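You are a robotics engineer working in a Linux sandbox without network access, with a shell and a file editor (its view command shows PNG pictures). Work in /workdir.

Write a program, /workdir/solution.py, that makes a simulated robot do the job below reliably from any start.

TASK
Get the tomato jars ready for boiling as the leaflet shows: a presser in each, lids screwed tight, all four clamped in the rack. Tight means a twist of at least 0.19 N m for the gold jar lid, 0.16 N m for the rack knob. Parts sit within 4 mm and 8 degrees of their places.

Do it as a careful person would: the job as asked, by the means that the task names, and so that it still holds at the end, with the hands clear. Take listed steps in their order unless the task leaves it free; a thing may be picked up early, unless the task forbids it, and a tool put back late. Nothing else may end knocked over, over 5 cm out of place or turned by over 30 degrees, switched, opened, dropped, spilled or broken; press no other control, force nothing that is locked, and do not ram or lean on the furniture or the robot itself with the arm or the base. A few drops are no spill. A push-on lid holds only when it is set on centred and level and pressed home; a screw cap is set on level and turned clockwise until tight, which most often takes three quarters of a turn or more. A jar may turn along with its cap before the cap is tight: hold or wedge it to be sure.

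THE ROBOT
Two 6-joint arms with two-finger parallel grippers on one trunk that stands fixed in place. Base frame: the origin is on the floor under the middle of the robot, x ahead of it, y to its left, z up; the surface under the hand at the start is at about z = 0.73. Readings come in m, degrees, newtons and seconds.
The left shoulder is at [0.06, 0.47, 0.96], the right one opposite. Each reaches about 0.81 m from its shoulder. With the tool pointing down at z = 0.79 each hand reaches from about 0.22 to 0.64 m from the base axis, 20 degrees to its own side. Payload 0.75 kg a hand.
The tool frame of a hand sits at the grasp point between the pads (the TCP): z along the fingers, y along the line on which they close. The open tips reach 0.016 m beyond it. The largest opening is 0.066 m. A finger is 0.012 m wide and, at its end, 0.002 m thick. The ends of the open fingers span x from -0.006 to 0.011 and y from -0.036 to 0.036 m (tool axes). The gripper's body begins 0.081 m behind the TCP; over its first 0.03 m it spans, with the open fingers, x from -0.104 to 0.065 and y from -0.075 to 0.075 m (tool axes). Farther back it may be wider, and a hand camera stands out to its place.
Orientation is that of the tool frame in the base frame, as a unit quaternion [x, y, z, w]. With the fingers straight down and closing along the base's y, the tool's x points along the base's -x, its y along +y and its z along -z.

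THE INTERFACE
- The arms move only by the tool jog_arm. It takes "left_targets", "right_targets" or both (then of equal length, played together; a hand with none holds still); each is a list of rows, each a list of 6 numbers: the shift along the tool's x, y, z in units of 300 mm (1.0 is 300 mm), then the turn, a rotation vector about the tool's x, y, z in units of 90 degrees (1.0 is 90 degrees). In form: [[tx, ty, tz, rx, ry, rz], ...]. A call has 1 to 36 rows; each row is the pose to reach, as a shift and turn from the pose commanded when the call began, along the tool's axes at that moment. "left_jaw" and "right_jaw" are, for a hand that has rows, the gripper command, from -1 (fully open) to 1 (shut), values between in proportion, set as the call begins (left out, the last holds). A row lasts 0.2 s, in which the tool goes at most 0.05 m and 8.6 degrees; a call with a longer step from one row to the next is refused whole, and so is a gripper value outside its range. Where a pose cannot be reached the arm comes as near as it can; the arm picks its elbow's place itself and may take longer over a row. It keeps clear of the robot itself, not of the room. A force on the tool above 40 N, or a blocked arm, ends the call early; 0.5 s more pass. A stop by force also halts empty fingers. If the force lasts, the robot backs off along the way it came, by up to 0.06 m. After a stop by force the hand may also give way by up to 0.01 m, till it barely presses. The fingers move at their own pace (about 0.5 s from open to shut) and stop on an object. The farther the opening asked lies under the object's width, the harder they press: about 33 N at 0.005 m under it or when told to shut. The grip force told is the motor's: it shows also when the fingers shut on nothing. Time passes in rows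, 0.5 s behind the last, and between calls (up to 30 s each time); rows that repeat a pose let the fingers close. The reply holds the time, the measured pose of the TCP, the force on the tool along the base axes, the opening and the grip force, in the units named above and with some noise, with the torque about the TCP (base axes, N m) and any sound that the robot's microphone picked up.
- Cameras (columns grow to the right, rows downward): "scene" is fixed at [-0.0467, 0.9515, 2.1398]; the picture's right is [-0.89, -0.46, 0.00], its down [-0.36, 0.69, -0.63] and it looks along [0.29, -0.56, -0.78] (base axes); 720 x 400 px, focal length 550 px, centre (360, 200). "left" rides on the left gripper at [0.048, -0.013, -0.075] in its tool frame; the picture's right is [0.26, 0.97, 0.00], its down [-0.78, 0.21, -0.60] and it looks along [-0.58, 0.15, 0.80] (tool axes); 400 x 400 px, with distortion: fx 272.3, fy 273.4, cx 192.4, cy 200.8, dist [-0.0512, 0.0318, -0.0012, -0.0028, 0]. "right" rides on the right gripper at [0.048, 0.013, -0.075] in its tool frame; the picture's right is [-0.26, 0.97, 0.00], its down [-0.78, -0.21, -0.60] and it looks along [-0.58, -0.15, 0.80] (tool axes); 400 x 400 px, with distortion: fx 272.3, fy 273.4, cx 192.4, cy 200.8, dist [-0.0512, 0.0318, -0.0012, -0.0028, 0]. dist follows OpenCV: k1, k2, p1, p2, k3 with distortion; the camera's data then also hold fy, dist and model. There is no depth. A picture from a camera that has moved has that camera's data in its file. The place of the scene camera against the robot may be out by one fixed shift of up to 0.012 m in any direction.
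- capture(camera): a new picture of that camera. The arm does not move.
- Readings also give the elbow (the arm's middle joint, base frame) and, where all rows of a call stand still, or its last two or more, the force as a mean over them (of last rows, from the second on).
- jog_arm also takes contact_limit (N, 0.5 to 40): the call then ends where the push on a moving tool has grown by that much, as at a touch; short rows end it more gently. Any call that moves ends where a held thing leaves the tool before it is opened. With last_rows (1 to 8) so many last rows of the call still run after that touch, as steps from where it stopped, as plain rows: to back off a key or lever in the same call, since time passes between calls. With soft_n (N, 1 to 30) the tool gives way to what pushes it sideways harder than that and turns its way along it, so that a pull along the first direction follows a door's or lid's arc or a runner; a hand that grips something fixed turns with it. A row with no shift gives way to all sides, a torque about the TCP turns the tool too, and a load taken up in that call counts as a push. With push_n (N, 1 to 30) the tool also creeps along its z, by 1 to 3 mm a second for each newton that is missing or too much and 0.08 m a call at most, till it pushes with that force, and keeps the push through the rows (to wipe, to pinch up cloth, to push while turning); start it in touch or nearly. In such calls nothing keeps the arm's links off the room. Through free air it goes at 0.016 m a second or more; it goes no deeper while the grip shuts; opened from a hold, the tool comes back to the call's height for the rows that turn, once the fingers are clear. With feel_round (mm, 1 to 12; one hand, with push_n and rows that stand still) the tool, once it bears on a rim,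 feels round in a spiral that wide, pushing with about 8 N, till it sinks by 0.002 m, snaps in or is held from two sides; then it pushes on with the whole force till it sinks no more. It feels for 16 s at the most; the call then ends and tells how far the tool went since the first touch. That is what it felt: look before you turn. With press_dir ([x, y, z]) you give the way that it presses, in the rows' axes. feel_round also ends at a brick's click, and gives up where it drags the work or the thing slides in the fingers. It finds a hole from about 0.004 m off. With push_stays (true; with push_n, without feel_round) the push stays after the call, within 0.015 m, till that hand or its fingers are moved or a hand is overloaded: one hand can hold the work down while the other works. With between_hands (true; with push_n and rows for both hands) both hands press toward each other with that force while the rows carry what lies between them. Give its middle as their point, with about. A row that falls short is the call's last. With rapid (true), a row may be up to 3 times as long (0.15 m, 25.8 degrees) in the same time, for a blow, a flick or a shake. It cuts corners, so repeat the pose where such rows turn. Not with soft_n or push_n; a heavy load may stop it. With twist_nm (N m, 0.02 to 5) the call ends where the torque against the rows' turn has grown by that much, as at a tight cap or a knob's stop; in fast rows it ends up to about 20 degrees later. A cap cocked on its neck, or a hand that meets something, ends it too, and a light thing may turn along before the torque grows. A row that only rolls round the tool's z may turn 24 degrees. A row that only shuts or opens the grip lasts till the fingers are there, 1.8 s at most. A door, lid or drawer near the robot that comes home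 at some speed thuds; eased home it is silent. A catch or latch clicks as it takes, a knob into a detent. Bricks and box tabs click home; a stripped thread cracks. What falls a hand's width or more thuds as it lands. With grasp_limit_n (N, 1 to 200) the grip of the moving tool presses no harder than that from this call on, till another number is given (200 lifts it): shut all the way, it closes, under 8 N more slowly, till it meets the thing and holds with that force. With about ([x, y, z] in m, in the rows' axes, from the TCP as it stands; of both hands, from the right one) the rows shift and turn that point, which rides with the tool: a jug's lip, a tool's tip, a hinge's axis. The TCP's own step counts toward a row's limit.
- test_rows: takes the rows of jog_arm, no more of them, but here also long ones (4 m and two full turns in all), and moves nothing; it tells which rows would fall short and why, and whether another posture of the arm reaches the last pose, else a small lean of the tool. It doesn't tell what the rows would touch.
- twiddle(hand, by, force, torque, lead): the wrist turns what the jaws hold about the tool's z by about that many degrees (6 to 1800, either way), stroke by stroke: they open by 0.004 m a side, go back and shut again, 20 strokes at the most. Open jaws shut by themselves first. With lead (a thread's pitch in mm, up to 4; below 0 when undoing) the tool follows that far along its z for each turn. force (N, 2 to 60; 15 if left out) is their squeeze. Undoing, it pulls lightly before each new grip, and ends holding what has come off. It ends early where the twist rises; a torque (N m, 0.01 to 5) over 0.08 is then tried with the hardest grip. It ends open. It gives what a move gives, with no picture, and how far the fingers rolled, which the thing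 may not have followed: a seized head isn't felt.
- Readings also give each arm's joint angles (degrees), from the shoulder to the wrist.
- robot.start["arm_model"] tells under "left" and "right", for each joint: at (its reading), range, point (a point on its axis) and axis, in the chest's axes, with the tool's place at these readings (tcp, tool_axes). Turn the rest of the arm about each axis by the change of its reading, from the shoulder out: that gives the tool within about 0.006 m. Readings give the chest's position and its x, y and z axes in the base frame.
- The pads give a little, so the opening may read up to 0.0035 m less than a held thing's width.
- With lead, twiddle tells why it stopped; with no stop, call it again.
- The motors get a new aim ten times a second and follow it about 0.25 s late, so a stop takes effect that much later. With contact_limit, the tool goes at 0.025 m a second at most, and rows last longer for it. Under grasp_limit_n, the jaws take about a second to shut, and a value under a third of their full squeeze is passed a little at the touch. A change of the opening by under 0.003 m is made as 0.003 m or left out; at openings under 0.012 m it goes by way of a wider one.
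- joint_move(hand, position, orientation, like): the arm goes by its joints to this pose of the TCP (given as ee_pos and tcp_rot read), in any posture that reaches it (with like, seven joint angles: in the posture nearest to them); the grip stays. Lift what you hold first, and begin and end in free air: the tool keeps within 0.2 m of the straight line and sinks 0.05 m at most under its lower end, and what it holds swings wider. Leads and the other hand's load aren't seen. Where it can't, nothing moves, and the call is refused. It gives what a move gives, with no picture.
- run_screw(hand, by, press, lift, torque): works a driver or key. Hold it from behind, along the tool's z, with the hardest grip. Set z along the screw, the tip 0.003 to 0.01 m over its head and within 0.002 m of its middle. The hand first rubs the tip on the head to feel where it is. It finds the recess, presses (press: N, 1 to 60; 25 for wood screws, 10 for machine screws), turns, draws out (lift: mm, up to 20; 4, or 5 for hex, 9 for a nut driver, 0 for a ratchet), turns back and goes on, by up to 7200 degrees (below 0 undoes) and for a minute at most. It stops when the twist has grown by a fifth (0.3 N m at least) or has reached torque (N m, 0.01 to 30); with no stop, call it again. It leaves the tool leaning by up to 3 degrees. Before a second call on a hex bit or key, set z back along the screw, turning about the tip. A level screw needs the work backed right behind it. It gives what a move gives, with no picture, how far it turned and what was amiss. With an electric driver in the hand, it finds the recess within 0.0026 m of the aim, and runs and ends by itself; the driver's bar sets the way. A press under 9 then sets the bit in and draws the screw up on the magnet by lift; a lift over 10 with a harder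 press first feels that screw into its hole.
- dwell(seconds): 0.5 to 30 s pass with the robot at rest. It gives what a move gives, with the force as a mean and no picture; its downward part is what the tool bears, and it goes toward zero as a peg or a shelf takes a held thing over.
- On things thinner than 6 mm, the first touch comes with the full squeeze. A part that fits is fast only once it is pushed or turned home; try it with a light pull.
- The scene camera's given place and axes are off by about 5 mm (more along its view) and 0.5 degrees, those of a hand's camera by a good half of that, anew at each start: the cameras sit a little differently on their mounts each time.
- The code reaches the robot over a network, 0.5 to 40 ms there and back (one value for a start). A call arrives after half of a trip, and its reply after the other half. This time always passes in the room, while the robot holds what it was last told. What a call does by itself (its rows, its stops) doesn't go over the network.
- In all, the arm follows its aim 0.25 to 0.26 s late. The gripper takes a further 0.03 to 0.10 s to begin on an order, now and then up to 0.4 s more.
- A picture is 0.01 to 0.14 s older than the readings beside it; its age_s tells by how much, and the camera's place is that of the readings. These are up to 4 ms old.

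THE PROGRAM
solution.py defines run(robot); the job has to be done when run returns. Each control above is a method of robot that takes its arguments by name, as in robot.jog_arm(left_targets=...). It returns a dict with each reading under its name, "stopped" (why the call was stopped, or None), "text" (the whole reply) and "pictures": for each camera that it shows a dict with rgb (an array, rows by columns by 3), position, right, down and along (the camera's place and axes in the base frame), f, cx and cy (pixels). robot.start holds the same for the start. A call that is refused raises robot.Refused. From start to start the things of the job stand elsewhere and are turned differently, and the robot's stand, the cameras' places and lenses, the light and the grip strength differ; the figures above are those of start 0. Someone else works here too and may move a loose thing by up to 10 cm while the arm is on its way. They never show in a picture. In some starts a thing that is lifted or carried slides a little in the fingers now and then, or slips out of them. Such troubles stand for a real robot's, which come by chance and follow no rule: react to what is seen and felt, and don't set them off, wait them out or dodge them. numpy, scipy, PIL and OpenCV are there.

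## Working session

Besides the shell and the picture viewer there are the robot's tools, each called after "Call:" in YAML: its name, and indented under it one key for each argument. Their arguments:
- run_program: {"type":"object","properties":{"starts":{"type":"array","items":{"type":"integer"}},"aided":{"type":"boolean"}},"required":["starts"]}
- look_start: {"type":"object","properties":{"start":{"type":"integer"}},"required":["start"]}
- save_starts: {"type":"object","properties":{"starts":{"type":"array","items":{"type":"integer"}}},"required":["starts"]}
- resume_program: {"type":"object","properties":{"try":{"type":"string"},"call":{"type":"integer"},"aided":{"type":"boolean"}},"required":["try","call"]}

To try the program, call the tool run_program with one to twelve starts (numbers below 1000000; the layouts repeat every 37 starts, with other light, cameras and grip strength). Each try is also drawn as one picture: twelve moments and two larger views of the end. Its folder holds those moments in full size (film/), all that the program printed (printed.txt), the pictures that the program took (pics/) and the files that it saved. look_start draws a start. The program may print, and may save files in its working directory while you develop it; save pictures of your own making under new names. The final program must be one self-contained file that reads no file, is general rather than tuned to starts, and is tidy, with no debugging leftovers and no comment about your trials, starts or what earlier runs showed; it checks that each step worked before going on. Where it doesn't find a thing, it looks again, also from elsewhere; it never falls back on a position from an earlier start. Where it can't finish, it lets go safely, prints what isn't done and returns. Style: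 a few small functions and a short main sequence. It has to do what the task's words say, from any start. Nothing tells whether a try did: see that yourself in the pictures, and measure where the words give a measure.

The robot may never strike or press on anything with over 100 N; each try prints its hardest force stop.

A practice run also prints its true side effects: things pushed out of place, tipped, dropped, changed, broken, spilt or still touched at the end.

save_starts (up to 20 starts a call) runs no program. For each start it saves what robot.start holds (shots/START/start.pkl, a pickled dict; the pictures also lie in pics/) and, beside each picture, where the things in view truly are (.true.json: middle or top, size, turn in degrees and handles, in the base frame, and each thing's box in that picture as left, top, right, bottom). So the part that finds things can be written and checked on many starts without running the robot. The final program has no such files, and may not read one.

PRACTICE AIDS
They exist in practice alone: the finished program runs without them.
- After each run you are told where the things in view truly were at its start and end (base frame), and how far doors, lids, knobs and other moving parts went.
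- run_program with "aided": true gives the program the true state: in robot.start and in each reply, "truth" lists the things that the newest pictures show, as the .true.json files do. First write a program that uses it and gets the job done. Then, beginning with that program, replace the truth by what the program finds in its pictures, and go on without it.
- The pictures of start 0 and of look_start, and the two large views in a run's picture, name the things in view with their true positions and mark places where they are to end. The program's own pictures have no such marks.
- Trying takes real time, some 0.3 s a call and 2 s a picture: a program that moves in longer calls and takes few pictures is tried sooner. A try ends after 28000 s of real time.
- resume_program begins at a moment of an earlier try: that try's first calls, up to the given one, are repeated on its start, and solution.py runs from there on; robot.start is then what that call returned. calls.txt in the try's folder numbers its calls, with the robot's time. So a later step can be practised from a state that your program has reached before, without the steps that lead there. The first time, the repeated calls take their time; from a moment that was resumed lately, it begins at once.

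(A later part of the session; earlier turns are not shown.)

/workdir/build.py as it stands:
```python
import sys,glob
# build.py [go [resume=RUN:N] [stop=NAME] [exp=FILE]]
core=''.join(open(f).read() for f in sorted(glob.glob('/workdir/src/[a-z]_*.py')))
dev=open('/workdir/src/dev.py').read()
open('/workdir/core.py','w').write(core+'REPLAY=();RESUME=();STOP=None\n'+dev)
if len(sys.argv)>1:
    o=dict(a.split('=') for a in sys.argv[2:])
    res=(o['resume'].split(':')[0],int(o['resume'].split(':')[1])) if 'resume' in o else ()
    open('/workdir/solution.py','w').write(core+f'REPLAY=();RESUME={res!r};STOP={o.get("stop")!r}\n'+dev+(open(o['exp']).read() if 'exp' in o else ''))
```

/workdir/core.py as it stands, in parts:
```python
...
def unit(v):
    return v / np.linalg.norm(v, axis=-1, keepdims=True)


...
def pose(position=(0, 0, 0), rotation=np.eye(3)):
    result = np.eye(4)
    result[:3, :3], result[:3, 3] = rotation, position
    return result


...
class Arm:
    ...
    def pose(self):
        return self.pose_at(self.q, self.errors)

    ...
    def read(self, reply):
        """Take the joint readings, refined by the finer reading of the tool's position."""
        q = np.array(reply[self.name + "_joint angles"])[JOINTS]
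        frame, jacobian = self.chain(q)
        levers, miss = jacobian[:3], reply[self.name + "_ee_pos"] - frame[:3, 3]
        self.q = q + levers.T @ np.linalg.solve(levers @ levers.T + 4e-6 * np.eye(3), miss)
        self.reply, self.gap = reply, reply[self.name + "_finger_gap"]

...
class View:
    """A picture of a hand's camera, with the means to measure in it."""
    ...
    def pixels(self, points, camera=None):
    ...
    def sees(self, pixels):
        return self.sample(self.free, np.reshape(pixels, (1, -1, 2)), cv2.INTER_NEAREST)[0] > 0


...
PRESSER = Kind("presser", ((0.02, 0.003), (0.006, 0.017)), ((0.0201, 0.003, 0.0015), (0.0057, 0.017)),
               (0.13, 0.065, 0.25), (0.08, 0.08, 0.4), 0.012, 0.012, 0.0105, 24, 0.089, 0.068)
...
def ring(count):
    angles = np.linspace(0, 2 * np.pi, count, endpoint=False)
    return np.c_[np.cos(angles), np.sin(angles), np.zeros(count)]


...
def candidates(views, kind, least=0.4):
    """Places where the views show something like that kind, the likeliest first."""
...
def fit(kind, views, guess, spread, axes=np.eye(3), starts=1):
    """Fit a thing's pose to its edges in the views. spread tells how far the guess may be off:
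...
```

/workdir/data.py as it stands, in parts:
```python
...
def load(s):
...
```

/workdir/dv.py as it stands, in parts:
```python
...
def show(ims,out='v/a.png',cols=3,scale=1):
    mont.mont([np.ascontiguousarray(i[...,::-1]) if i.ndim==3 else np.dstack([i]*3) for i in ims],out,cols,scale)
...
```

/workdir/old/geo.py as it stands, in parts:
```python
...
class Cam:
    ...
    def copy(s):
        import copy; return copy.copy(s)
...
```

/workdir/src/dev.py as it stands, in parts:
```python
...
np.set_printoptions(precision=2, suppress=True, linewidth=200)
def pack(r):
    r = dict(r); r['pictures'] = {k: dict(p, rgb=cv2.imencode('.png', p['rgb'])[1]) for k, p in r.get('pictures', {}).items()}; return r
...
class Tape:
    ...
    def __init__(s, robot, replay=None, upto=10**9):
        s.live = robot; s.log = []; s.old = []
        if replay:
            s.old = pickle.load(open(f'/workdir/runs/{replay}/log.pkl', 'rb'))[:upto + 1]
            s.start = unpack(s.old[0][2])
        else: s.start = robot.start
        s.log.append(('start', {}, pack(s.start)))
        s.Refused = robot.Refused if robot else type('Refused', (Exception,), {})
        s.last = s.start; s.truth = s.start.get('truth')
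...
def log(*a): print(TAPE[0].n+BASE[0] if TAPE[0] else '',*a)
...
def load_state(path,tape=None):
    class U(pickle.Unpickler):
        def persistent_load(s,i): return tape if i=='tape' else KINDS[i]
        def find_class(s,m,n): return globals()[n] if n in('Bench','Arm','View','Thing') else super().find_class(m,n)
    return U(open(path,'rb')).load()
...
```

```bash
cd /workdir && cat src/f_bench.py src/g_handling.py
```

```text
# ---------------------------------------------------------------- what stands where

CUPS = np.array([(1, -1, 0), (-1, -1, 0), (1, 1, 0), (-1, 1, 0)]) * 0.046
PARTS = {PLATE: 1, JAR: 4, LID: 4, KNOB: 1, PRESSER: 4}
SURVEY = [(0.26, 0.08), (0.48, 0.15), (0.68, 0.15), (0.68, 0.4), (0.48, 0.4), (0.28, 0.33)]
WORK_SPOT = np.array([0.3, 0, TABLE])
BOARD_TOP, BOARD_COLOUR = TABLE + 0.008, (0.365, -0.2)
CLUTTER_TOP = TABLE + 0.075
PLINTH_FRONT, PLINTH_TOP = 0.185, TABLE + 0.105
ON_TABLE, UNMOVED, IN_RACK = (6, 6, 5, 12, 12), (2, 2, 0.5, 0.5, 0.5), (1.5, 1.5, 2, 3, 3)


@dataclass(eq=False)
class Thing:
    kind: Kind
    place: np.ndarray

    @property
    def foot(self):
        return self.place[:3, 3]

    @property
    def tilt(self):
        return np.degrees(np.arccos(min(self.place[2, 2], 1)))


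class Bench:
    """The arms and all that they know of the table."""

    def __init__(self, robot):
        self.arms = Arm(robot, "left"), Arm(robot, "right")
        self.rack, self.ground, self.rack_views = None, None, (None, None)
        self.loose, self.packed = [], {}

    def other(self, arm):
        return self.arms[arm is self.arms[0]]

    def arm_for(self, point):
        """The arm nearer to that point, once the other is out of its way."""
        arm = min(self.arms, key=lambda arm: apart(arm.shoulder, point))
        park(self.other(arm))
        return arm

    def seat(self, kind, cup):
        """Where a thing of that kind belongs, over that cup or (None) on the post."""
        if (JAR, cup) in self.packed:
            middle = self.packed[JAR, cup].foot
        else:
            middle = self.rack.foot if cup is None else carry(self.rack.place, CUPS[cup])
        return np.r_[middle[:2], TABLE + kind.seat]

    def shift_rack(self, place):
        change = place @ np.linalg.inv(self.rack.place)
        for thing in self.rack, *self.packed.values():
            thing.place = change @ thing.place

    def heights(self, without=()):
        """Map of how high things stand."""
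        heights = self.ground.copy()
        for thing in self.rack, *self.packed.values(), *self.loose:
            if thing not in without:
                points = carry(thing.place, body_points(thing.kind))
                np.maximum.at(heights, cells(points), points[:, 2])
        return cv2.morphologyEx(heights, cv2.MORPH_CLOSE, disc(CELL))


def cells(points):
    return tuple(np.clip(np.int32((points[:, :2] - MAP[0, 0]) / CELL + 0.5), 0, np.array(MAP.shape[:2]) - 1).T)


def block(low, high, step):
    lines = [np.linspace(a, b, int(np.ceil((b - a) / step)) + 1) for a, b in zip(low, high)]
    return np.stack(np.meshgrid(*lines), -1).reshape(-1, 3)


@cache
def body_points(kind):
    parts = []
    for radius, top in kind.body:
        flat = block((-radius, -radius, 0), (radius, radius, 0), CELL)
        flat = flat[np.hypot(*flat.T[:2]) <= radius]
        parts += [flat + UP * height for height in np.linspace(0, top, 4)]
    return np.concatenate(parts)


@cache
def hand_points(gap):
    """Points that fill the fingers, the camera and the gripper's body (tool axes)."""
    parts = [block(low, high, 7) / 1000 for low, high in HAND_BLOCKS]
    for z in np.arange(16, -76, -4):
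        x0, x1, y0, y1 = (np.interp(-z, -FINGER_SECTIONS[:, 0], column) for column in FINGER_SECTIONS.T[1:])
        parts += [on_finger(block((x0, y0, z), (x1, y1, z), 5), gap, side) for side in (-1, 1)]
    return np.concatenate(parts)


def park(arm):
    """Wait at the side, with the work spot in view."""
    goal = viewpoint(arm, WORK_SPOT, pointing(90 * arm.mirror, 25), 0.46)
    if np.abs(difference(goal, arm.pose) / [1, 1, 1, 500, 500, 500]).max() > 0.03:
        if arm.pose[2, 3] < SAFE_HEIGHT:
            arm.rise(SAFE_HEIGHT)
        arm.move(goal, within=0.02, gap=FULL_GAP)


def calibrate_arms(bench):
    racks = []
    for arm in bench.arms:
        park(bench.other(arm))
        racks.append(gauge_rack(arm))
    park(bench.arms[1])
    if apart(spot_rack(bench.arms[0]), racks[0][:3, 3]) > 0.006:
        raise Trouble("the rack moved while it was measured")
    bench.rack = Thing(RACK, agree(bench.arms, racks))


def measure_rack(bench, views, wide=False):
    """Find the rack by its rim and its turn by its holes; tell whether the views show it."""
    guesses = [bench.rack.foot] + (candidates(views, RACK, 0.2)[:2] if wide else [])
    place, support = max((fit(RACK, views, pose([*guess[:2], TABLE]), (4, 4, 0.3, 0.1, 0.1), starts=1 + 5 * wide)
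                          for guess in guesses), key=lambda each: each[1])
    log("rack", place[:2, 3] * 1000, round(support, 2))
    if support < 0.35:
        return False
    dots = np.concatenate([dark_dots(view, place[:3, 3], RACK.radius) for view in views]) - place[:2, 3]
    nodes = dots[np.hypot(*dots.T) < 5.5 * HOLE_PITCH] @ [1, 1j] / HOLE_PITCH
    yaws = heading(bench.rack.place[:3, 0]) + np.arange(-45, 45, 0.2)
    turned = np.exp(-1j * np.radians(yaws))[:, None] * nodes
    hits = np.exp(-np.abs(turned - turned.round()) ** 2 / 0.08 ** 2).sum(1)
    bench.shift_rack(rack_frame(*place[:2, 3], yaws[hits.argmax() if hits.max() > 8 else len(yaws) // 2]))
    return True


def inspect_rack(bench, arm):
    """Look closely at the rack, and farther round if it is gone from its place. Returns the views."""
    for _ in range(3):
        views = [look_at(arm, bench.rack.foot + 0.04 * UP, swing, lean, distance=0.22)
                 for swing, lean in ((35, 10), (-35, -5))]
        if measure_rack(bench, views):
            return views
        measure_rack(bench, [look_at(arm, bench.rack.foot, swing, distance=0.36) for swing in (-40, 0, 40)], True)
    raise Trouble("the rack could not be found again")


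def ground_heights(views, things):
    """Map of the bare table, the boards, the robot's plinth and whatever else stands about."""
    def shown(colour, height):
        seen = np.zeros(MAP.shape[:2], bool)
        for view in views:
            off = np.linalg.norm((tones(view) - view.arm.table_tone)[..., :2] - colour, axis=2)
            mask = cv2.morphologyEx(np.uint8(off < 0.065) & view.free, cv2.MORPH_OPEN, np.ones((5, 5)))
            seen |= view.sample(mask, view.pixels(map_at(height)), cv2.INTER_NEAREST) > 0
        return seen

    bare, board = shown((0, 0), TABLE), shown(BOARD_COLOUR, BOARD_TOP)
    clutter = ~bare & ~board
    for thing in things:
        distances = np.linalg.norm(MAP - thing.foot[:2], axis=2)
        clutter &= distances > thing.kind.radius + 0.02
        bare |= (distances < RACK.radius) & (thing.kind is RACK)
    nearest = ndimage.distance_transform_edt(~bare & ~board, return_distances=False, return_indices=True)
    heights = np.where(board[tuple(nearest)], BOARD_TOP, TABLE).astype(np.float32)
    clutter = cv2.dilate(cv2.morphologyEx(np.uint8(clutter), cv2.MORPH_OPEN, disc(0.022)), disc(0.008))
    heights[clutter > 0] = CLUTTER_TOP
    heights[MAP[..., 0] < PLINTH_FRONT] = PLINTH_TOP
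    return heights


def survey(bench):
    """Look over the whole table and note the rack and the parts that are not yet in it."""
    views = []
    for arm in bench.arms:
        park(bench.other(arm))
        views += [look_at(arm, np.array([x, -arm.mirror * y, TABLE]), lean=-10, distance=0.36) for x, y in SURVEY]
    measure_rack(bench, views, True)
    bench.loose = [thing for thing in bench.loose if apart(thing.foot, bench.rack.foot) < RACK.radius]
    for kind, count in PARTS.items():
        found = [Thing(kind, pose(spot)) for spot in candidates(views, kind, 0.3)
                 if all(apart(spot, thing.foot) > thing.kind.radius + 0.5 * kind.radius
                        for thing in (bench.rack, *bench.loose))]
        known = sum(thing.kind is kind for thing in (*bench.packed.values(), *bench.loose))
        bench.loose += found[:max(count - known, 0)]
    bench.ground = ground_heights(views, [bench.rack, *bench.loose])
    log("survey", [(t.kind.name[0], *np.int32(t.foot[:2] * 1000).tolist()) for t in bench.loose])


def refit(thing, views, spread, starts=1, least=0.5):
    """Correct the thing's pose by the views; tell whether they show it."""
    place, support = fit(thing.kind, views, thing.place, spread, starts=starts)
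    log("  fit", thing.kind.name, place[:3, 3] * 1000, round(Thing(thing.kind, place).tilt, 1), round(support, 2))
    if support > least:
        thing.place = place
    return support > least


def examine(arm, thing):
    """Measure a loose thing from close by."""
    aim = carry(thing.place, UP * thing.kind.height / 2)
    views = [look_at(arm, aim, swing, lean, distance=0.15) for swing, lean in ((30, 15), (-30, -10))]
    if not refit(thing, views, ON_TABLE, starts=16):
        raise Trouble(f"a {thing.kind.name} is no longer where it was")
    if thing.tilt > 35:
        raise Trouble(f"a {thing.kind.name} has fallen over")
    if thing.tilt < 3:
        middle = carry(thing.place, UP * thing.kind.rings[0][1])
        thing.place = pose(middle - UP * thing.kind.rings[0][1])


# ---------------------------------------------------------------- picking and putting

MARGINS = (0.002, 0.004, 0.008, 0.012)
OVER_ALL = TABLE + RACK.height + 0.018
PAD_MIDDLE = 0.003


def opening(kind, play=0.02):
    return min(kind.width + play, FULL_GAP)


def widened(heights):
    return [cv2.dilate(heights, disc(margin)) for margin in MARGINS]


def sinking(heights, tool, points):
    """How deep the points of a hand at that pose are in the map."""
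    points = carry(tool, points)
    return np.max(heights[cells(points)] - points[:, 2])


def hold(kind, lean):
    """Pose of a gripped thing in the tool's axes."""
    axes = pointing(0, lean)
    return np.linalg.inv(pose(UP * kind.grip_height - axes @ [PAD_MIDDLE, 0, kind.grip_depth], axes))


def best_turn(arm, maps, place, held, gap):
    """Of the tool poses that have the held thing at place, the roomiest and easiest, and its merit."""
    options = []
    for yaw in range(0, 360, 8):
        tool = place @ pose(rotation=turn(UP * yaw)) @ np.linalg.inv(held)
        high = shifted(tool, UP * max(OVER_ALL - place[2, 3], 0.03))
        if arm.stretch(high) < REACH and abs(arm.roll(tool)) < 160:
            room = sum(sinking(each, tool, hand_points(gap)) < 0.001 for each in maps)
            strain = 150 * max(arm.stretch(tool) - 0.55, 0) + abs(arm.roll(tool)) / 60
            options.append(((-np.inf, 0, 5, 8, 10)[room] - strain, tool, high))
    for merit, tool, high in sorted(options, key=lambda each: -each[0]):
        if arm.reaches(tool) and arm.reaches(high):
            return merit, tool
    return -np.inf, None


def maps_around(bench, thing, point):
    """Maps of what the hand must avoid at that point: all but the thing and the stack it goes on."""
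    stack = [each for each in (bench.rack, *bench.packed.values()) if apart(each.foot, point) < 0.012]
    return widened(bench.heights([thing, *stack]))


def plan_grasp(bench, arm, thing, target, most_lean):
    """Tool pose for a grip that suits both the thing's place and the target, or None."""
    ends = [(maps_around(bench, thing, place[:3, 3]), place, opening(thing.kind, play))
            for place, play in ((thing.place, 0.02), (pose(target), 0.007))]
    best = -np.inf, None
    for lean in range(0, most_lean + 1, 4):
        (first, tool), (second, _) = (best_turn(arm, maps, place, hold(thing.kind, lean), gap)
                                      for maps, place, gap in ends)
        if first + second - lean / 8 > best[0]:
            best = first + second - lean / 8, tool, lean
    log("  plan", best[::2])
    return best[1]


def travel(bench, arm, goal, **options):
    """Go to goal, no higher than needed to pass over everything."""
    points = hand_points(FULL_GAP if arm.load is None else opening(arm.load.kind))
    if arm.load:
        points = np.r_[points, carry(arm.held, body_points(arm.load.kind)[::3])]
    heights = cv2.dilate(bench.heights([arm.load]), disc(0.014))
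    high = [shifted(end, UP * (max(arm.pose[2, 3], goal[2, 3]) - end[2, 3])) for end in (arm.pose, goal)]
    poses = [arm.pose_at(q, arm.errors) for q in arm.way(arm.joints_for(high[0], arm.q), high[1])]
    level = max(each[2, 3] + sinking(heights, each, points) for each in poses) + 0.012
    if arm.pose[2, 3] < level - 0.002:
        arm.rise(level)
    if goal[2, 3] < level:
        arm.move(shifted(goal, UP * (level - goal[2, 3])), within=0.004, speed=0.02)
    arm.move(goal, speed=0.02, **options)


def pick(bench, arm, thing, tool):
    """Close in on the thing with a last look, grip it and lift it clear."""
    kind, held = thing.kind, np.linalg.inv(tool) @ thing.place
    clear = thing.place[:3, 2] * (kind.height - kind.grip_height + 0.02)
    travel(bench, arm, shifted(tool, clear), within=0.001)
    view = arm.look()
    if not (measure_rack(bench, [view]) if kind is RACK else refit(thing, [view], UNMOVED)):
        raise Trouble(f"a {kind.name} is no longer where it was")
    tool = shifted(tool, carry(thing.place, UP * kind.grip_height) - carry(tool @ held, UP * kind.grip_height))
    arm.move(shifted(tool, clear * 0.7), within=0.0008, speed=0.005, gap=opening(kind))
    arm.move(tool, within=0.001, speed=0.008)
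    if not -0.004 < arm.grip(0) - kind.width < 0.002:
        raise Trouble(f"the grip on a {kind.name} failed")
    gripped = np.linalg.inv(arm.pose) @ thing.place
    arm.load, arm.held = thing, pose(gripped[:3, 3] * [1, 0, 1], gripped[:3, :3])
    log("  gripped", round(arm.gap * 1000, 1), carry(arm.held, UP * kind.grip_height) * 1000)


def check_hold(arm):
    """See how the load sits in the fingers now."""
    kind, view = arm.load.kind, arm.look()
    if abs(arm.gap - kind.width) > 0.004:
        raise Trouble(f"a {kind.name} slipped out of the fingers")
    place, support = fit(kind, [view], view.tool @ arm.held, (3, 0.4, 3, 1, 5), view.tool[:3, :3], starts=24)
    held = np.linalg.inv(view.tool) @ place
    log("  held", difference(held, arm.held) * [1000, 1000, 1000, 1, 1, 1], round(support, 2))
    if support > 0.5:
        arm.held = held


def hover(bench, arm, target, height):
    """Bring the load's foot that high over the target, upright. Returns the tool's pose for the target."""
    maps, gap = maps_around(bench, arm.load, target), opening(arm.load.kind, 0.007)
    for look in range(3):
        _, tool = best_turn(arm, maps, pose(target), arm.held, gap)
        if tool is None:
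            raise Trouble(f"the {arm.name} arm cannot put a {arm.load.kind.name} there")
        if look == 0:
            travel(bench, arm, shifted(tool, UP * height), within=0.002)
        if arm.load.kind is not RACK:
            check_hold(arm)
        load = arm.pose @ arm.held
        righting = turn(np.degrees(np.cross(load[:3, 2], UP)))
        tool = pose(target, righting @ load[:3, :3]) @ np.linalg.inv(arm.held)
        if Thing(arm.load.kind, load).tilt < 3:
            break
        arm.move(shifted(tool, UP * height), within=0.002, speed=0.01)
    return tool


def lower(arm, height, overshoot):
    """Lower the load straight down until its foot is at that height; tell how far it stays above."""
    foot = (arm.pose @ arm.held)[2, 3]
    if arm.glide(shifted(arm.pose, UP * (height - overshoot - foot)), speed=0.003):
        arm.relax()
    return (arm.pose @ arm.held)[2, 3] - height


def release(arm):
    thing, arm.load = arm.load, None
    arm.grip(opening(thing.kind, 0.007))
    arm.rise(max(SAFE_HEIGHT, arm.pose[2, 3] + 0.04))
    return thing


def free_spot(bench, thing, near, margin, without=()):
    """The place on the bare table nearest to near that has that margin round the thing."""
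    bare = np.uint8(bench.heights([thing, *bench.packed.values(), *without]) < TABLE + 0.001)
    roomy = cv2.distanceTransform(bare, cv2.DIST_L2, cv2.DIST_MASK_PRECISE) * CELL > thing.kind.radius + margin
    if not roomy.any():
        raise Trouble("there is no room on the table")
    return np.r_[MAP[roomy][np.linalg.norm(MAP[roomy] - near[:2], axis=1).argmin()], TABLE]


def side_spot(bench, arm, thing):
    return free_spot(bench, thing, WORK_SPOT - [0, 0.27 * arm.mirror, 0], 0.035)


def set_down(bench, arm, spot):
    arm.move(shifted(hover(bench, arm, spot, 0.015), UP * 0.008), within=0.002, speed=0.005)
    lower(arm, spot[2], 0.003)
    release(arm).place = pose(spot)


def set_aside(bench, arm, thing):
    """Stand a thing on the bare table, where the arm has it easy."""
    spot = side_spot(bench, arm, thing)
    tool = plan_grasp(bench, arm, thing, spot, 60)
    if tool is None:
        raise Trouble(f"a {thing.kind.name} cannot be gripped where it is")
    pick(bench, arm, thing, tool)
    set_down(bench, arm, spot)


def insert(arm, seat):
    """Let the load into its seat, feeling for the way in if it catches on the edge."""
    kind = arm.load.kind
    entry = TABLE + kind.entry
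    if lower(arm, entry - 0.006, 0.003) > 0.0035:
        log("  caught", (arm.pose @ arm.held)[:3, 3] * 1000)
        arm.jog(np.zeros((10, 6)), push_n=8, feel_round=4, press_dir=(-arm.pose[2, :3]).tolist())
        arm.relax()
        if (arm.pose @ arm.held)[2, 3] > entry - 0.0025:
            raise Trouble(f"a {kind.name} does not go into its seat")
    if kind.entry - kind.seat > 0.01 and lower(arm, seat[2], 0.003) > 0.005:
        raise Trouble(f"a {kind.name} does not go all the way down")
    log("  down", ((arm.pose @ arm.held)[:3, 3] - seat) * 1000, arm.reply[arm.name + "_ft_force"])
```

```bash
cd /workdir && cat src/h_job.py; cat t36.py; cat dv.py data.py lg.py
```

```text
# ---------------------------------------------------------------- the steps of the job

FINGERTIPS = 0.016
STROKE = 324
LID_PRESS, LID_TORQUE, LID_PITCH = 35, 0.24, 0.004
KNOB_PRESS, KNOB_TORQUE = 6, 0.21


def fetch_rack(bench):
    """Have the rack stand where the wrists can turn straight over it."""
    spot = free_spot(bench, bench.rack, WORK_SPOT, 0.005, bench.loose)
    if apart(spot, bench.rack.foot) < 0.025:
        return
    for thing in [each for each in bench.loose if apart(each.foot, spot) < RACK.radius + each.kind.radius + 0.005]:
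        arm = bench.arm_for(thing.foot)
        examine(arm, thing)
        set_aside(bench, arm, thing)
    arm = bench.arm_for(bench.rack.foot)
    inspect_rack(bench, arm)
    tool = plan_grasp(bench, arm, bench.rack, spot, RACK.lean)
    if tool is None:
        raise Trouble("the rack cannot be gripped where it is")
    start = bench.rack.place
    pick(bench, arm, bench.rack, tool)
    goal = shifted(arm.pose, spot - start[:3, 3])
    if bench.packed:
        arm.glide(goal, speed=0.008)
    else:
        travel(bench, arm, shifted(goal, UP * 0.015))
        lower(arm, TABLE, 0.003)
    bench.shift_rack(pose(spot, start[:3, :3]))
    release(arm)
    bench.rack_views = arm, inspect_rack(bench, arm)


def view_rack(bench, arm):
    """Fresh views of the rack by that arm, with the rack at its work spot."""
    if bench.rack_views[0] is not arm:
        bench.rack_views = arm, inspect_rack(bench, arm)
    return bench.rack_views[1]


def rack_unmoved(bench, arm):
    """Whether the waiting arm still sees the rack where it was."""
    place, support = fit(RACK, [bench.other(arm).look()], bench.rack.place, (2, 2, 1, 0.2, 0.2))
    log("  watch", (place[:3, 3] - bench.rack.foot) * 1000, round(support, 2))
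    return support > 0.25 and apart(place[:3, 3], bench.rack.foot) < 0.008


def pack(bench, kind, cup=None):
    """Put a loose thing of that kind into its seat, and see that it is there."""
    if cup is not None and kind is not JAR and (JAR, cup) not in bench.packed:
        raise Trouble("the jar is missing")
    fetch_rack(bench)
    things = [thing for thing in bench.loose if thing.kind is kind]
    if not things:
        raise Trouble(f"no {kind.name} is to be seen")
    thing = min(things, key=lambda thing: min(apart(arm.shoulder, thing.foot) for arm in bench.arms)
                * (apart(thing.foot, bench.rack.foot) > RACK.radius))
    arm = bench.arm_for(thing.foot)
    views = view_rack(bench, arm)
    if (JAR, cup) in bench.packed and not refit(bench.packed[JAR, cup], views, IN_RACK, 4, 0.4):
        raise Trouble("a jar is not in its cup")
    seat = bench.seat(kind, cup)
    examine(arm, thing)
    tool = plan_grasp(bench, arm, thing, seat, kind.lean)
    if tool is None:
        set_aside(bench, arm, thing)
        return pack(bench, kind, cup)
    pick(bench, arm, thing, tool)
    tool = hover(bench, arm, seat, kind.entry - kind.seat + 0.014)
    if not rack_unmoved(bench, arm):
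        raise Trouble("the rack has moved")
    arm.move(shifted(tool, UP * (kind.entry - kind.seat + 0.004)), within=0.0005, speed=0.005)
    log("  over", ((arm.pose @ arm.held)[:3, 3] - seat) * 1000)
    insert(arm, seat)
    release(arm).place = pose(seat)
    bench.rack_views = arm, inspect_rack(bench, arm)
    seen = refit(thing, bench.rack_views[1], IN_RACK, 8, 0.4)
    miss = thing.foot - bench.seat(kind, cup)
    if not seen or thing.tilt > 6 or np.hypot(*miss[:2]) > 0.004 or miss[2] > 0.004:
        raise Trouble(f"a {kind.name} does not sit right")
    bench.loose.remove(thing)
    bench.packed[kind, cup] = thing


def start_of_stroke(arm, point):
    return arm.rolled(pose(point, pointing(heading(point - arm.shoulder))), -STROKE / 2)


def wrist_friction(arm):
    """What the torque reads while the wrist turns in free air."""
    arm.twist(-8)
    return np.mean([arm.twist(2) for _ in range(5)][1:])


def screw(arm, force, torque, step):
    """One clockwise stroke under that push; tell whether it met and kept up that torque."""
    readings = []
    while arm.mirror * arm.q[5] < STROKE / 2 - 1:
        arm.press(force)
        near = readings and readings[-1] > torque
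        readings.append(arm.twist(min(step / 3 if near else step, STROKE / 2 - arm.mirror * arm.q[5])))
        if len(readings) >= 4 and np.mean(readings[-4:]) > torque and readings[-1] > torque:
            break
    else:
        log("  stroke", np.array(readings), arm.pose[:3, 3] * 1000)
        return False
    log("  tight", np.array(readings), arm.pose[:3, 3] * 1000)
    return True


def tighten_lid(bench, cup):
    """Turn the lid with both fingertips pressed on its top. The push also holds the jar still."""
    if (LID, cup) not in bench.packed:
        raise Trouble("the lid is missing")
    fetch_rack(bench)
    lid = bench.packed[LID, cup]
    arm = bench.arm_for(lid.foot)
    if not refit(lid, view_rack(bench, arm), IN_RACK, 4):
        raise Trouble("a lid is not on its jar")
    bench.rack_views = None, None
    tool = start_of_stroke(arm, carry(lid.place, UP * LID.height) + UP * FINGERTIPS)
    travel(bench, arm, shifted(tool, UP * 0.02), gap=0.044)
    friction = wrist_friction(arm)
    log("  friction", round(friction, 3))
    if not rack_unmoved(bench, arm):
        raise Trouble("the rack has moved")
    for _ in range(4):
        arm.move(shifted(tool, UP * 0.006), within=0.0008, speed=0.005)
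        arm.glide(shifted(arm.pose, UP * (tool[2, 3] - 0.002 - arm.pose[2, 3])), speed=0.003)
        tight = screw(arm, LID_PRESS, friction + LID_TORQUE, 27)
        arm.press(0)
        tool[2, 3] = arm.pose[2, 3]
        arm.rise(tool[2, 3] + 0.012)
        if tight:
            arm.rise(SAFE_HEIGHT)
            seen = refit(lid, view_rack(bench, arm), IN_RACK, 4)
            if seen and lid.tilt < 3 and lid.foot[2] < TABLE + LID.seat - LID_PITCH / 2:
                return
            break
    raise Trouble("a lid does not get tight")


def tighten_knob(bench):
    """Run the knob down the post, stroke by stroke, until it clamps the plate."""
    if (KNOB, None) not in bench.packed:
        raise Trouble("the knob is missing")
    knob = bench.packed[KNOB, None]
    arm = bench.arm_for(knob.foot)
    if not refit(knob, view_rack(bench, arm), IN_RACK, 4, 0.4):
        raise Trouble("the knob is not on the post")
    bench.rack_views = None, None
    tool = start_of_stroke(arm, np.r_[knob.foot[:2], TABLE + KNOB.seat + FINGERTIPS])
    travel(bench, arm, shifted(tool, UP * 0.04), gap=opening(KNOB, 0.014))
    friction = wrist_friction(arm)
    log("  friction", round(friction, 3))
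    if not rack_unmoved(bench, arm):
        raise Trouble("the rack has moved")
    for _ in range(12):
        arm.move(tool, within=0.0008, speed=0.008)
        if abs(arm.grip(0) - KNOB.width) > 0.004:
            raise Trouble("the grip on the knob failed")
        tight = screw(arm, KNOB_PRESS, friction + KNOB_TORQUE, 9)
        arm.press(0)
        arm.grip(opening(KNOB, 0.014))
        if tight:
            arm.rise(SAFE_HEIGHT + 0.02)
            if refit(knob, view_rack(bench, arm), IN_RACK, 4, 0.4) and knob.foot[2] < TABLE + PLATE.seat + PLATE.height + 0.003:
                return
            break
    raise Trouble("the knob does not get tight")


def let_go(bench):
    """Put down what the hands still hold, and lift them clear."""
    for arm in bench.arms:
        arm.relax()
        if arm.load and abs(arm.gap - arm.load.kind.width) < 0.004:
            with suppress(Trouble, arm.robot.Refused):
                set_down(bench, arm, side_spot(bench, arm, arm.load))
        arm.load = None
        with suppress(Trouble, arm.robot.Refused):
            arm.grip(min(arm.gap + 0.008, FULL_GAP))
            if arm.pose[2, 3] < SAFE_HEIGHT:
                arm.rise(SAFE_HEIGHT)
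    bench.rack_views = None, None


def achieve(bench, step, *details):
    """Do a step; after a trouble, let go, look everything over and try again."""
    for attempt in range(4):
        try:
            if attempt and bench.ground is not None:
                survey(bench)
            log("==", step.__name__, [getattr(d, "name", d) for d in details])
            step(bench, *details)
            return True
        except (Trouble, bench.arms[0].robot.Refused) as trouble:
            print(f"Trouble: {trouble}")
            let_go(bench)
    return False


def job_steps():
    steps = [("measuring the rack", calibrate_arms), ("looking over the table", survey)]
    steps += [(f"{kind.name} {cup + 1}", pack, kind, cup) for kind in (JAR, PRESSER, LID) for cup in range(4)]
    steps += [(f"tightening lid {cup + 1}", tighten_lid, cup) for cup in range(4)]
    steps += [(kind.name, pack, kind) for kind in (PLATE, KNOB)] + [("tightening the knob", tighten_knob)]
    return steps


def main(robot):
    do_steps(Bench(robot), job_steps())
from data import *
ims=[]
for s in STARTS:
    D=load(s);V=D['left']+D['right']
    for a in('left','right'): D[a][0].arm.table_tone=table_tone(D[a])
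    t=[t for v in V for t in v.truth if t['name']=='boiling rack'][0]
    b=Bench.__new__(Bench);b.rack=Thing(RACK,rack_frame(t['centre'][0]+0.05,t['centre'][1]+0.05,10));b.packed={};b.loose=[]
    t0=time.time();measure_rack(b,V,True);print(t['centre'],t['yaw']%90,heading(b.rack.place[:3,0])%90)
    G=[v for v in D['gauge'] if v.arm.name=='left'][1:3]
    measure_rack(b,G);print(heading(b.rack.place[:3,0])%90)
    for kind,count in PARTS.items():
        found=[Thing(kind,pose(spot)) for spot in candidates(V,kind,0.3) if all(apart(spot,th.foot)>th.kind.radius+0.5*kind.radius for th in(b.rack,*b.loose))]
        b.loose+=found[:count];print(kind.name,len(found),end=' ')
    b.ground=ground_heights(V,[b.rack,*b.loose]);H=b.heights();print('%.1fs'%(time.time()-t0))
    ims.append(cv2.applyColorMap(np.uint8(np.sqrt((H[::-1,::-1]-0.729)/0.13)*255),cv2.COLORMAP_JET)[...,::-1])
show(ims,cols=3)
from core import *
import core,mont
def show(ims,out='v/a.png',cols=3,scale=1):
    mont.mont([np.ascontiguousarray(i[...,::-1]) if i.ndim==3 else np.dstack([i]*3) for i in ims],out,cols,scale)
def replay(run,exp,upto=10**9,fn='main',quiet=True):
    """re-run an experiment on its log; returns all Views (call number, view, truth)"""
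    import io,contextlib
    views=[];old=Arm.look
    def look(s):
        v=old(s);v.n=s.robot.n;v.truth=s.robot.truth;views.append(v);return v
    Arm.look=look
    g=dict(vars(core));exec(open(exp).read(),g);t=Tape(None,run,upto)
    with contextlib.redirect_stdout(io.StringIO() if quiet else __import__('sys').stdout):
        try: g[fn](t)
        except TapeEnd as e: print(e)
    Arm.look=old
    return views
def circle(c,r,n=60,axis=UP):
    a=np.linspace(0,2*np.pi,n,endpoint=False);u=unit(np.cross(axis,[0,1,0.]));w=np.cross(axis,u)
    return np.asarray(c)+r*(np.cos(a)[:,None]*u+np.sin(a)[:,None]*w)
def draw(v,curves,k=2,box=None,cam=None,col=(255,255,0),gain=1):
    im=cv2.resize(np.clip(v.rgb*float(gain),0,255).astype(np.uint8),None,fx=k,fy=k,interpolation=cv2.INTER_CUBIC)
    for c in curves:
        for u in v.pixels(c,cam):
            if np.abs(u).max()<2000: cv2.circle(im,tuple(np.int32(np.round((u+.5)*k-.5))),0 if k<3 else 1,col,-1)
    if box is not None:
        u=np.int32(np.clip(v.pixels(np.array(box[0],float),cam),box[1],400-box[1]))
        im=im[(u[1]-box[1])*k:(u[1]+box[1])*k,(u[0]-box[1])*k:(u[0]+box[1])*k]
    return im
def views_of(run,state):
    """all hand views in a run's log, with the arms' calibration from a saved state (run, n)"""
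    log=pickle.load(open(f'/workdir/runs/{run}/log.pkl','rb'));arms={}
    for d in pickle.load(open(f'/workdir/runs/{state[0]}/state_{state[1]}.pkl','rb')):
        a=Arm.__new__(Arm);a.__dict__.update(d);arms[a.name]=a
    out={}
    for i,(n,k,r) in enumerate(log):
        if 'left_ee_pos' in r:
            for a in arms.values(): a.read(r)
        if n=='capture' and k['camera'] in arms:
            r=unpack(r);v=View(arms[k['camera']],r['pictures'][k['camera']]);v.truth=r.get('truth');v.n=i;out[i]=v
    return out
from dv import *
import os
NAMES={'small tomato jar':'jar','jar presser':'presser','gold jar lid':'lid','clamp plate':'plate','rack knob':'knob'}
def load(s):
    r=f'024_start{s}';V=views_of(r,(r,37));K=[k for k in V if k>37];D={}
    for name in('left','right'):
        vs=[V[k] for k in K if V[k].arm.name==name];seen={}
        for v in vs[:6]:
            for t in v.truth:
                if NAMES.get(t['name']) in(('jar','presser') if name=='left' else('lid','plate','knob')): seen[t['name'],tuple(t['centre'])]=t
        D[name]=vs[:6];D.setdefault('things',[]).extend((NAMES[t['name']],t,vs[6+2*i:8+2*i]) for i,t in enumerate(seen.values()))
    D['gauge']=[V[k] for k in V if k<=37]
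    return D
STARTS=(1,3,5,6,8,12,17,23)
from core import *
import sys
log=pickle.load(open(f'runs/{sys.argv[1]}/log.pkl','rb'))
for i in range(int(sys.argv[2]),min(int(sys.argv[3])+1,len(log))):
    n,kw,r=log[i]
    if n=='capture': print(i,n,kw['camera']);continue
    h='left' if 'left_targets' in kw or kw.get('hand')=='left' else 'right'
    extra=[l for l in r['text'].split('\n') if not l.startswith(('left_','right_','right joints','left joints','chest','time'))]
    print(i,n[:3],h[0],len(kw.get(h+'_targets',[])),{k:v for k,v in kw.items() if 'targets' not in k},r['time'],r[h+'_ee_pos'],r[h+'_joint angles'],r[h+'_finger_gap'],r[h+'_ft_force'],r[h+'_torque'],*extra)
```

View /workdir/v/a.png

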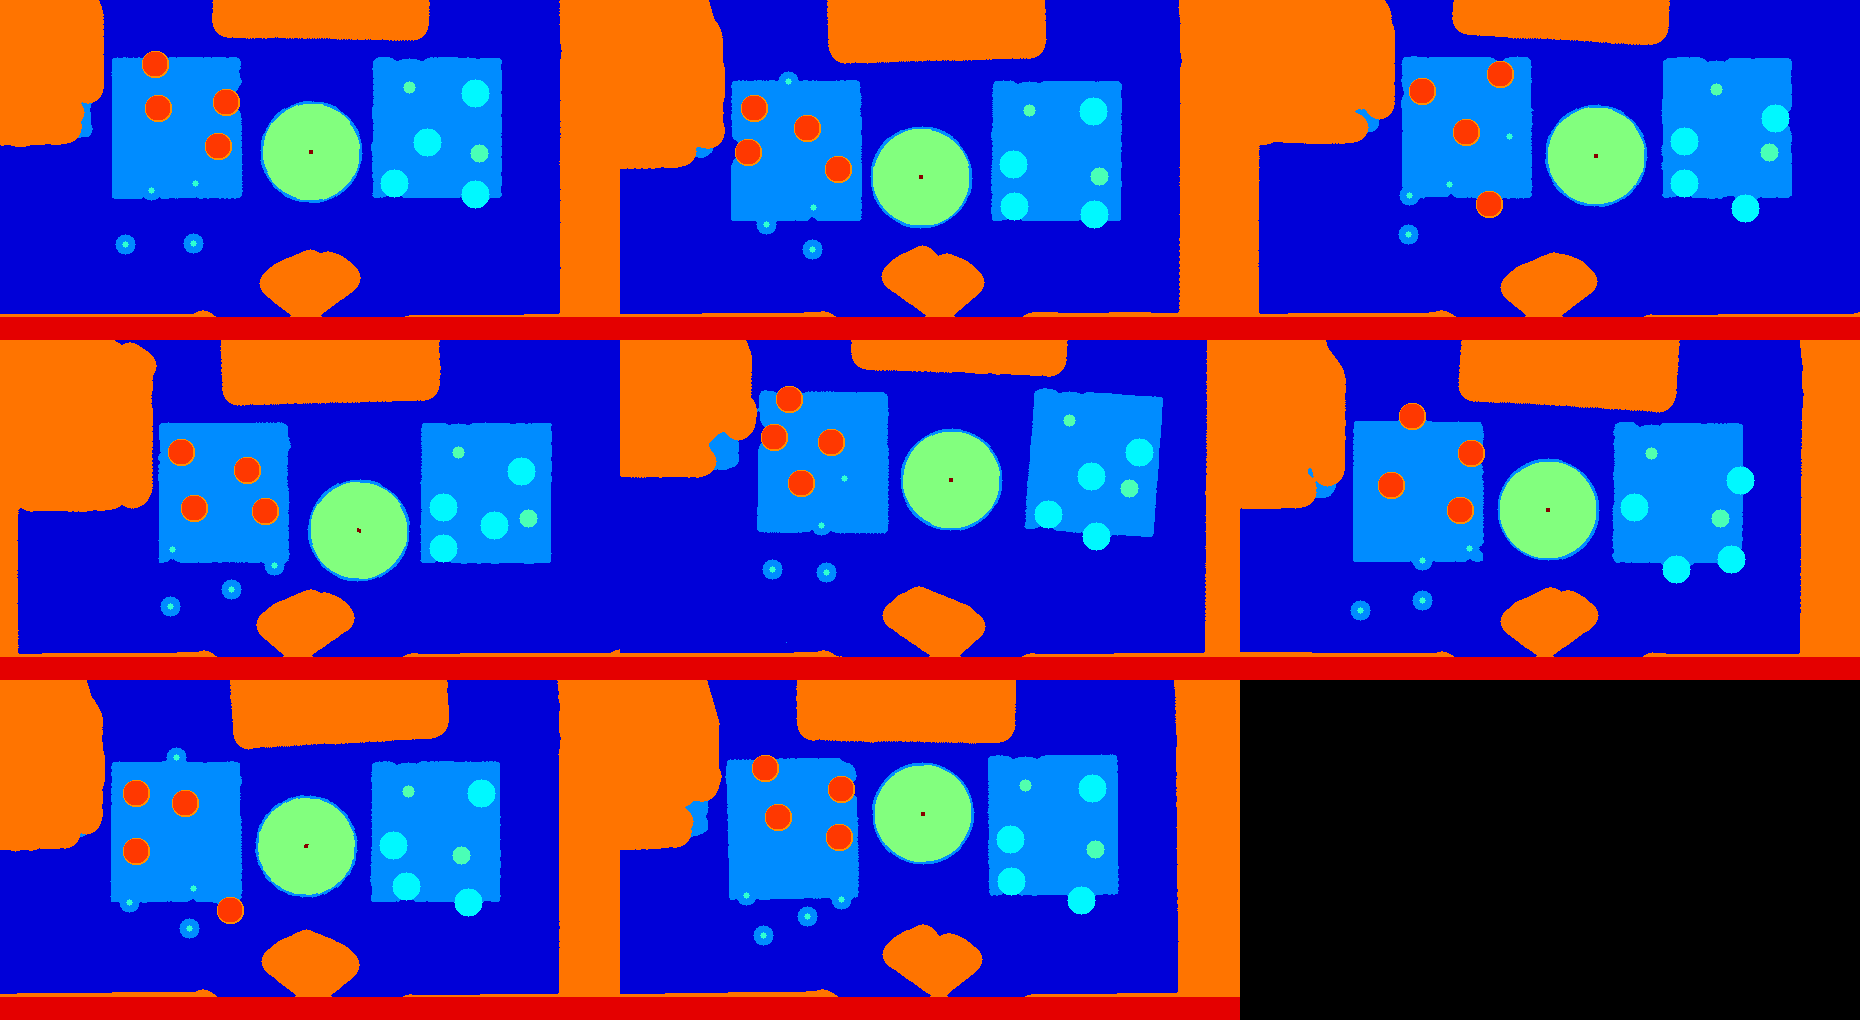

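```bash
cd /workdir && python build.py go stop="jar 4" && ls runs | tail -5
```

```text
024_start23
024_start3
024_start5
024_start6
024_start8
```

Call:
run_program:
  starts: [0]
  aided: true

```text
start 0: the program ran to its end; ended at 106 s after 62 calls; force stops 0; side effects: none; picture: runs/025_start0/film.png
truly, at the start (base frame, m): boiling rack middle [0.456, -0.041, 0.794], turned -93.0 degrees; small tomato jar middle [0.481, 0.145, 0.779], turned -45.0 degrees; jar presser middle [0.402, 0.113, 0.746], turned -90.0 degrees; small tomato jar middle [0.591, 0.274, 0.779], turned 78.0 degrees; jar presser middle [0.309, 0.285, 0.738], turned 3.0 degrees; small tomato jar middle [0.634, 0.146, 0.779], turned 171.0 degrees; jar presser middle [0.386, 0.323, 0.746], turned -42.0 degrees; small tomato jar middle [0.488, 0.314, 0.779], turned -77.0 degrees; jar presser middle [0.275, 0.18, 0.738], turned -7.0 degrees; clamp plate middle [0.595, -0.251, 0.748], turned -92.0 degrees; gold jar lid middle [0.403, -0.304, 0.744], turned 41.0 degrees; gold jar lid middle [0.252, -0.263, 0.736], turned 178.0 degrees; gold jar lid middle [0.56, -0.375, 0.744], turned 90.0 degrees; gold jar lid middle [0.489, -0.306, 0.744], turned -92.0 degrees; rack knob middle [0.468, -0.21, 0.748], turned -93.0 degrees; tomato jar board middle [0.515, 0.215, 0.734], turned -90.0 degrees
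truly, at the end (base frame, m): boiling rack middle [0.456, -0.041, 0.794], turned -93.0 degrees; small tomato jar middle [0.481, 0.145, 0.779], turned -45.0 degrees; jar presser middle [0.402, 0.113, 0.746], turned -90.0 degrees; small tomato jar middle [0.591, 0.274, 0.779], turned 78.0 degrees; jar presser middle [0.309, 0.285, 0.738], turned 3.0 degrees; small tomato jar middle [0.634, 0.146, 0.779], turned 171.0 degrees; jar presser middle [0.386, 0.323, 0.746], turned -42.0 degrees; small tomato jar middle [0.488, 0.314, 0.779], turned -77.0 degrees; jar presser middle [0.275, 0.18, 0.738], turned -7.0 degrees; clamp plate middle [0.595, -0.251, 0.748], turned -92.0 degrees; gold jar lid middle [0.403, -0.304, 0.744], turned 41.0 degrees; gold jar lid middle [0.252, -0.263, 0.736], turned 178.0 degrees; gold jar lid middle [0.56, -0.375, 0.744], turned 90.0 degrees; gold jar lid middle [0.489, -0.306, 0.744], turned -92.0 degrees; rack knob middle [0.468, -0.21, 0.748], turned -93.0 degrees; tomato jar board middle [0.515, 0.215, 0.734], turned -90.0 degrees
0 == calibrate_arms []
37 done measuring the rack 54s
37 == survey []
62 rack [457.66 -41.86] 0.83
62 survey [('c', 600, -251), ('j', 486, 144), ('j', 494, 314), ('j', 640, 144), ('j', 596, 272), ('l', 254, -267), ('l', 406, -303), ('l', 566, -377), ('l', 494, -305), ('k', 470, -211), ('p', 710, -247), ('p', 276, 176), ('p', 708, -173), ('p', 404, 114)]
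62 done looking over the table 38s
62 == pack ['jar', 0]
Traceback (most recent call last):
  File "solution.py", line 1424, in run
    else: main(tape)
          ~~~~^^^^^^
  File "solution.py", line 1353, in main
    do_steps(Bench(robot), job_steps())
    ~~~~~~~~^^^^^^^^^^^^^^^^^^^^^^^^^^^
  File "solution.py", line 1409, in do_steps
    if not achieve(bench,step,*details):
           ~~~~~~~^^^^^^^^^^^^^^^^^^^^^
  File "solution.py", line 1336, in achieve
    step(bench, *details)
    ~~~~^^^^^^^^^^^^^^^^^
TypeError: pack() takes 1 positional argument but 3 were given
```

```bash
cd /workdir && sed -i 's/\bunpack(/unzip_reply(/g; s/\bpack(r)/zip_reply(r)/g; s/def pack(r)/def zip_reply(r)/; s/pack(s.start)/zip_reply(s.start)/' src/dev.py && sed -i 's/\bunpack(/unzip_reply(/g' dv.py && grep -n "zip_reply" src/dev.py | head -20 && cat >> dv.py <<'E'
def bench_of(run,n=None):
    import glob,re
    ns=sorted(int(re.findall(r'state_(\d+)',f)[0]) for f in glob.glob(f'/workdir/runs/{run}/state_*.pkl'))
    n=max(k for k in ns if n is None or k<=n)
    return load_state(f'/workdir/runs/{run}/state_{n}.pkl')[1]
def views(run,bench=None,base=0,a=0,b=10**9):
    """hand views of a run (keys: absolute call numbers), with the calibration of a bench"""
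    bench=bench or bench_of(run);arms={x.name:copy.copy(x) for x in bench.arms};out={}
    for i,(n,k,r) in enumerate(pickle.load(open(f'/workdir/runs/{run}/log.pkl','rb'))):
        if not a-3<=i+base<=b: continue
        if 'left_ee_pos' in r:
            for x in arms.values(): x.read(r)
        if n=='capture' and k['camera'] in arms and i+base>=a:
            r=unzip_reply(r);v=View(arms[k['camera']],r['pictures'][k['camera']]);v.truth=r.get('truth');v.n=i+base;out[i+base]=v
    return out
E
python build.py && cat > t37.py <<'E'
from dv import *
b=bench_of('025_start0');V=list(views('025_start0',b,0,38).values())
print([v.n for v in V])
ims=[v.rgb for v in V];show(ims,cols=4)
for spot in candidates(V,PRESSER,0.3)[:12]:
    vs=[v for v in V if v.sees(v.pixels(spot+0.025*ring(8))).all() and unit(v.camera[:3,3]-spot)[2]>0.6]
    t0=time.time();p,s=fit(PRESSER,vs,pose(spot),(3,3,4,3,3),starts=2) if vs else (pose(),0)
    print(spot*1000,len(vs),p[:3,3]*1000,round(s,2),'%.2f'%(time.time()-t0))
E
python t37.py
```

```text
4:def zip_reply(r):
6:def unzip_reply(r):
15:            s.start = unzip_reply(s.old[0][2])
17:        s.log.append(('start', {}, zip_reply(s.start)))
25:                r = unzip_reply(s.old[n][2]); s.log.append(s.old[n])
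28:                r = getattr(s.live, name)(**kw); s.log.append((name, kw, zip_reply(r)))
[39, 41, 43, 45, 47, 49, 52, 54, 56, 58, 60, 62]
[ 710. -248.  735.] 2 [ 709.31 -248.97  738.07] 0.35 0.03
[276. 176. 735.] 2 [277.88 179.98 731.47] 0.84 0.03
[ 560. -240.  735.] 1 [ 560.2  -241.98  736.34] 0.51 0.02
[ 708. -174.  735.] 2 [ 708.5  -172.21  738.59] 0.45 0.02
[ 584. -212.  735.] 3 [ 583.98 -214.79  738.46] 0.2 0.03
[404. 114. 735.] 2 [404.41 111.87 739.15] 0.89 0.02
[ 564. -276.  735.] 1 [ 563.37 -271.39  736.01] 0.48 0.01
[ 818. -140.  735.] 2 [ 817.12 -139.21  734.46] 0.4 0.02
[ 704. -210.  735.] 1 [ 707.4  -212.03  735.3 ] 0.4 0.01
[710. -96. 735.] 3 [706.71 -97.72 741.15] 0.33 0.03
[818. -84. 735.] 2 [815.73 -82.59 739.43] 0.46 0.03
[ 598. -292.  735.] 3 [ 596.84 -290.33  738.88] 0.17 0.03
```

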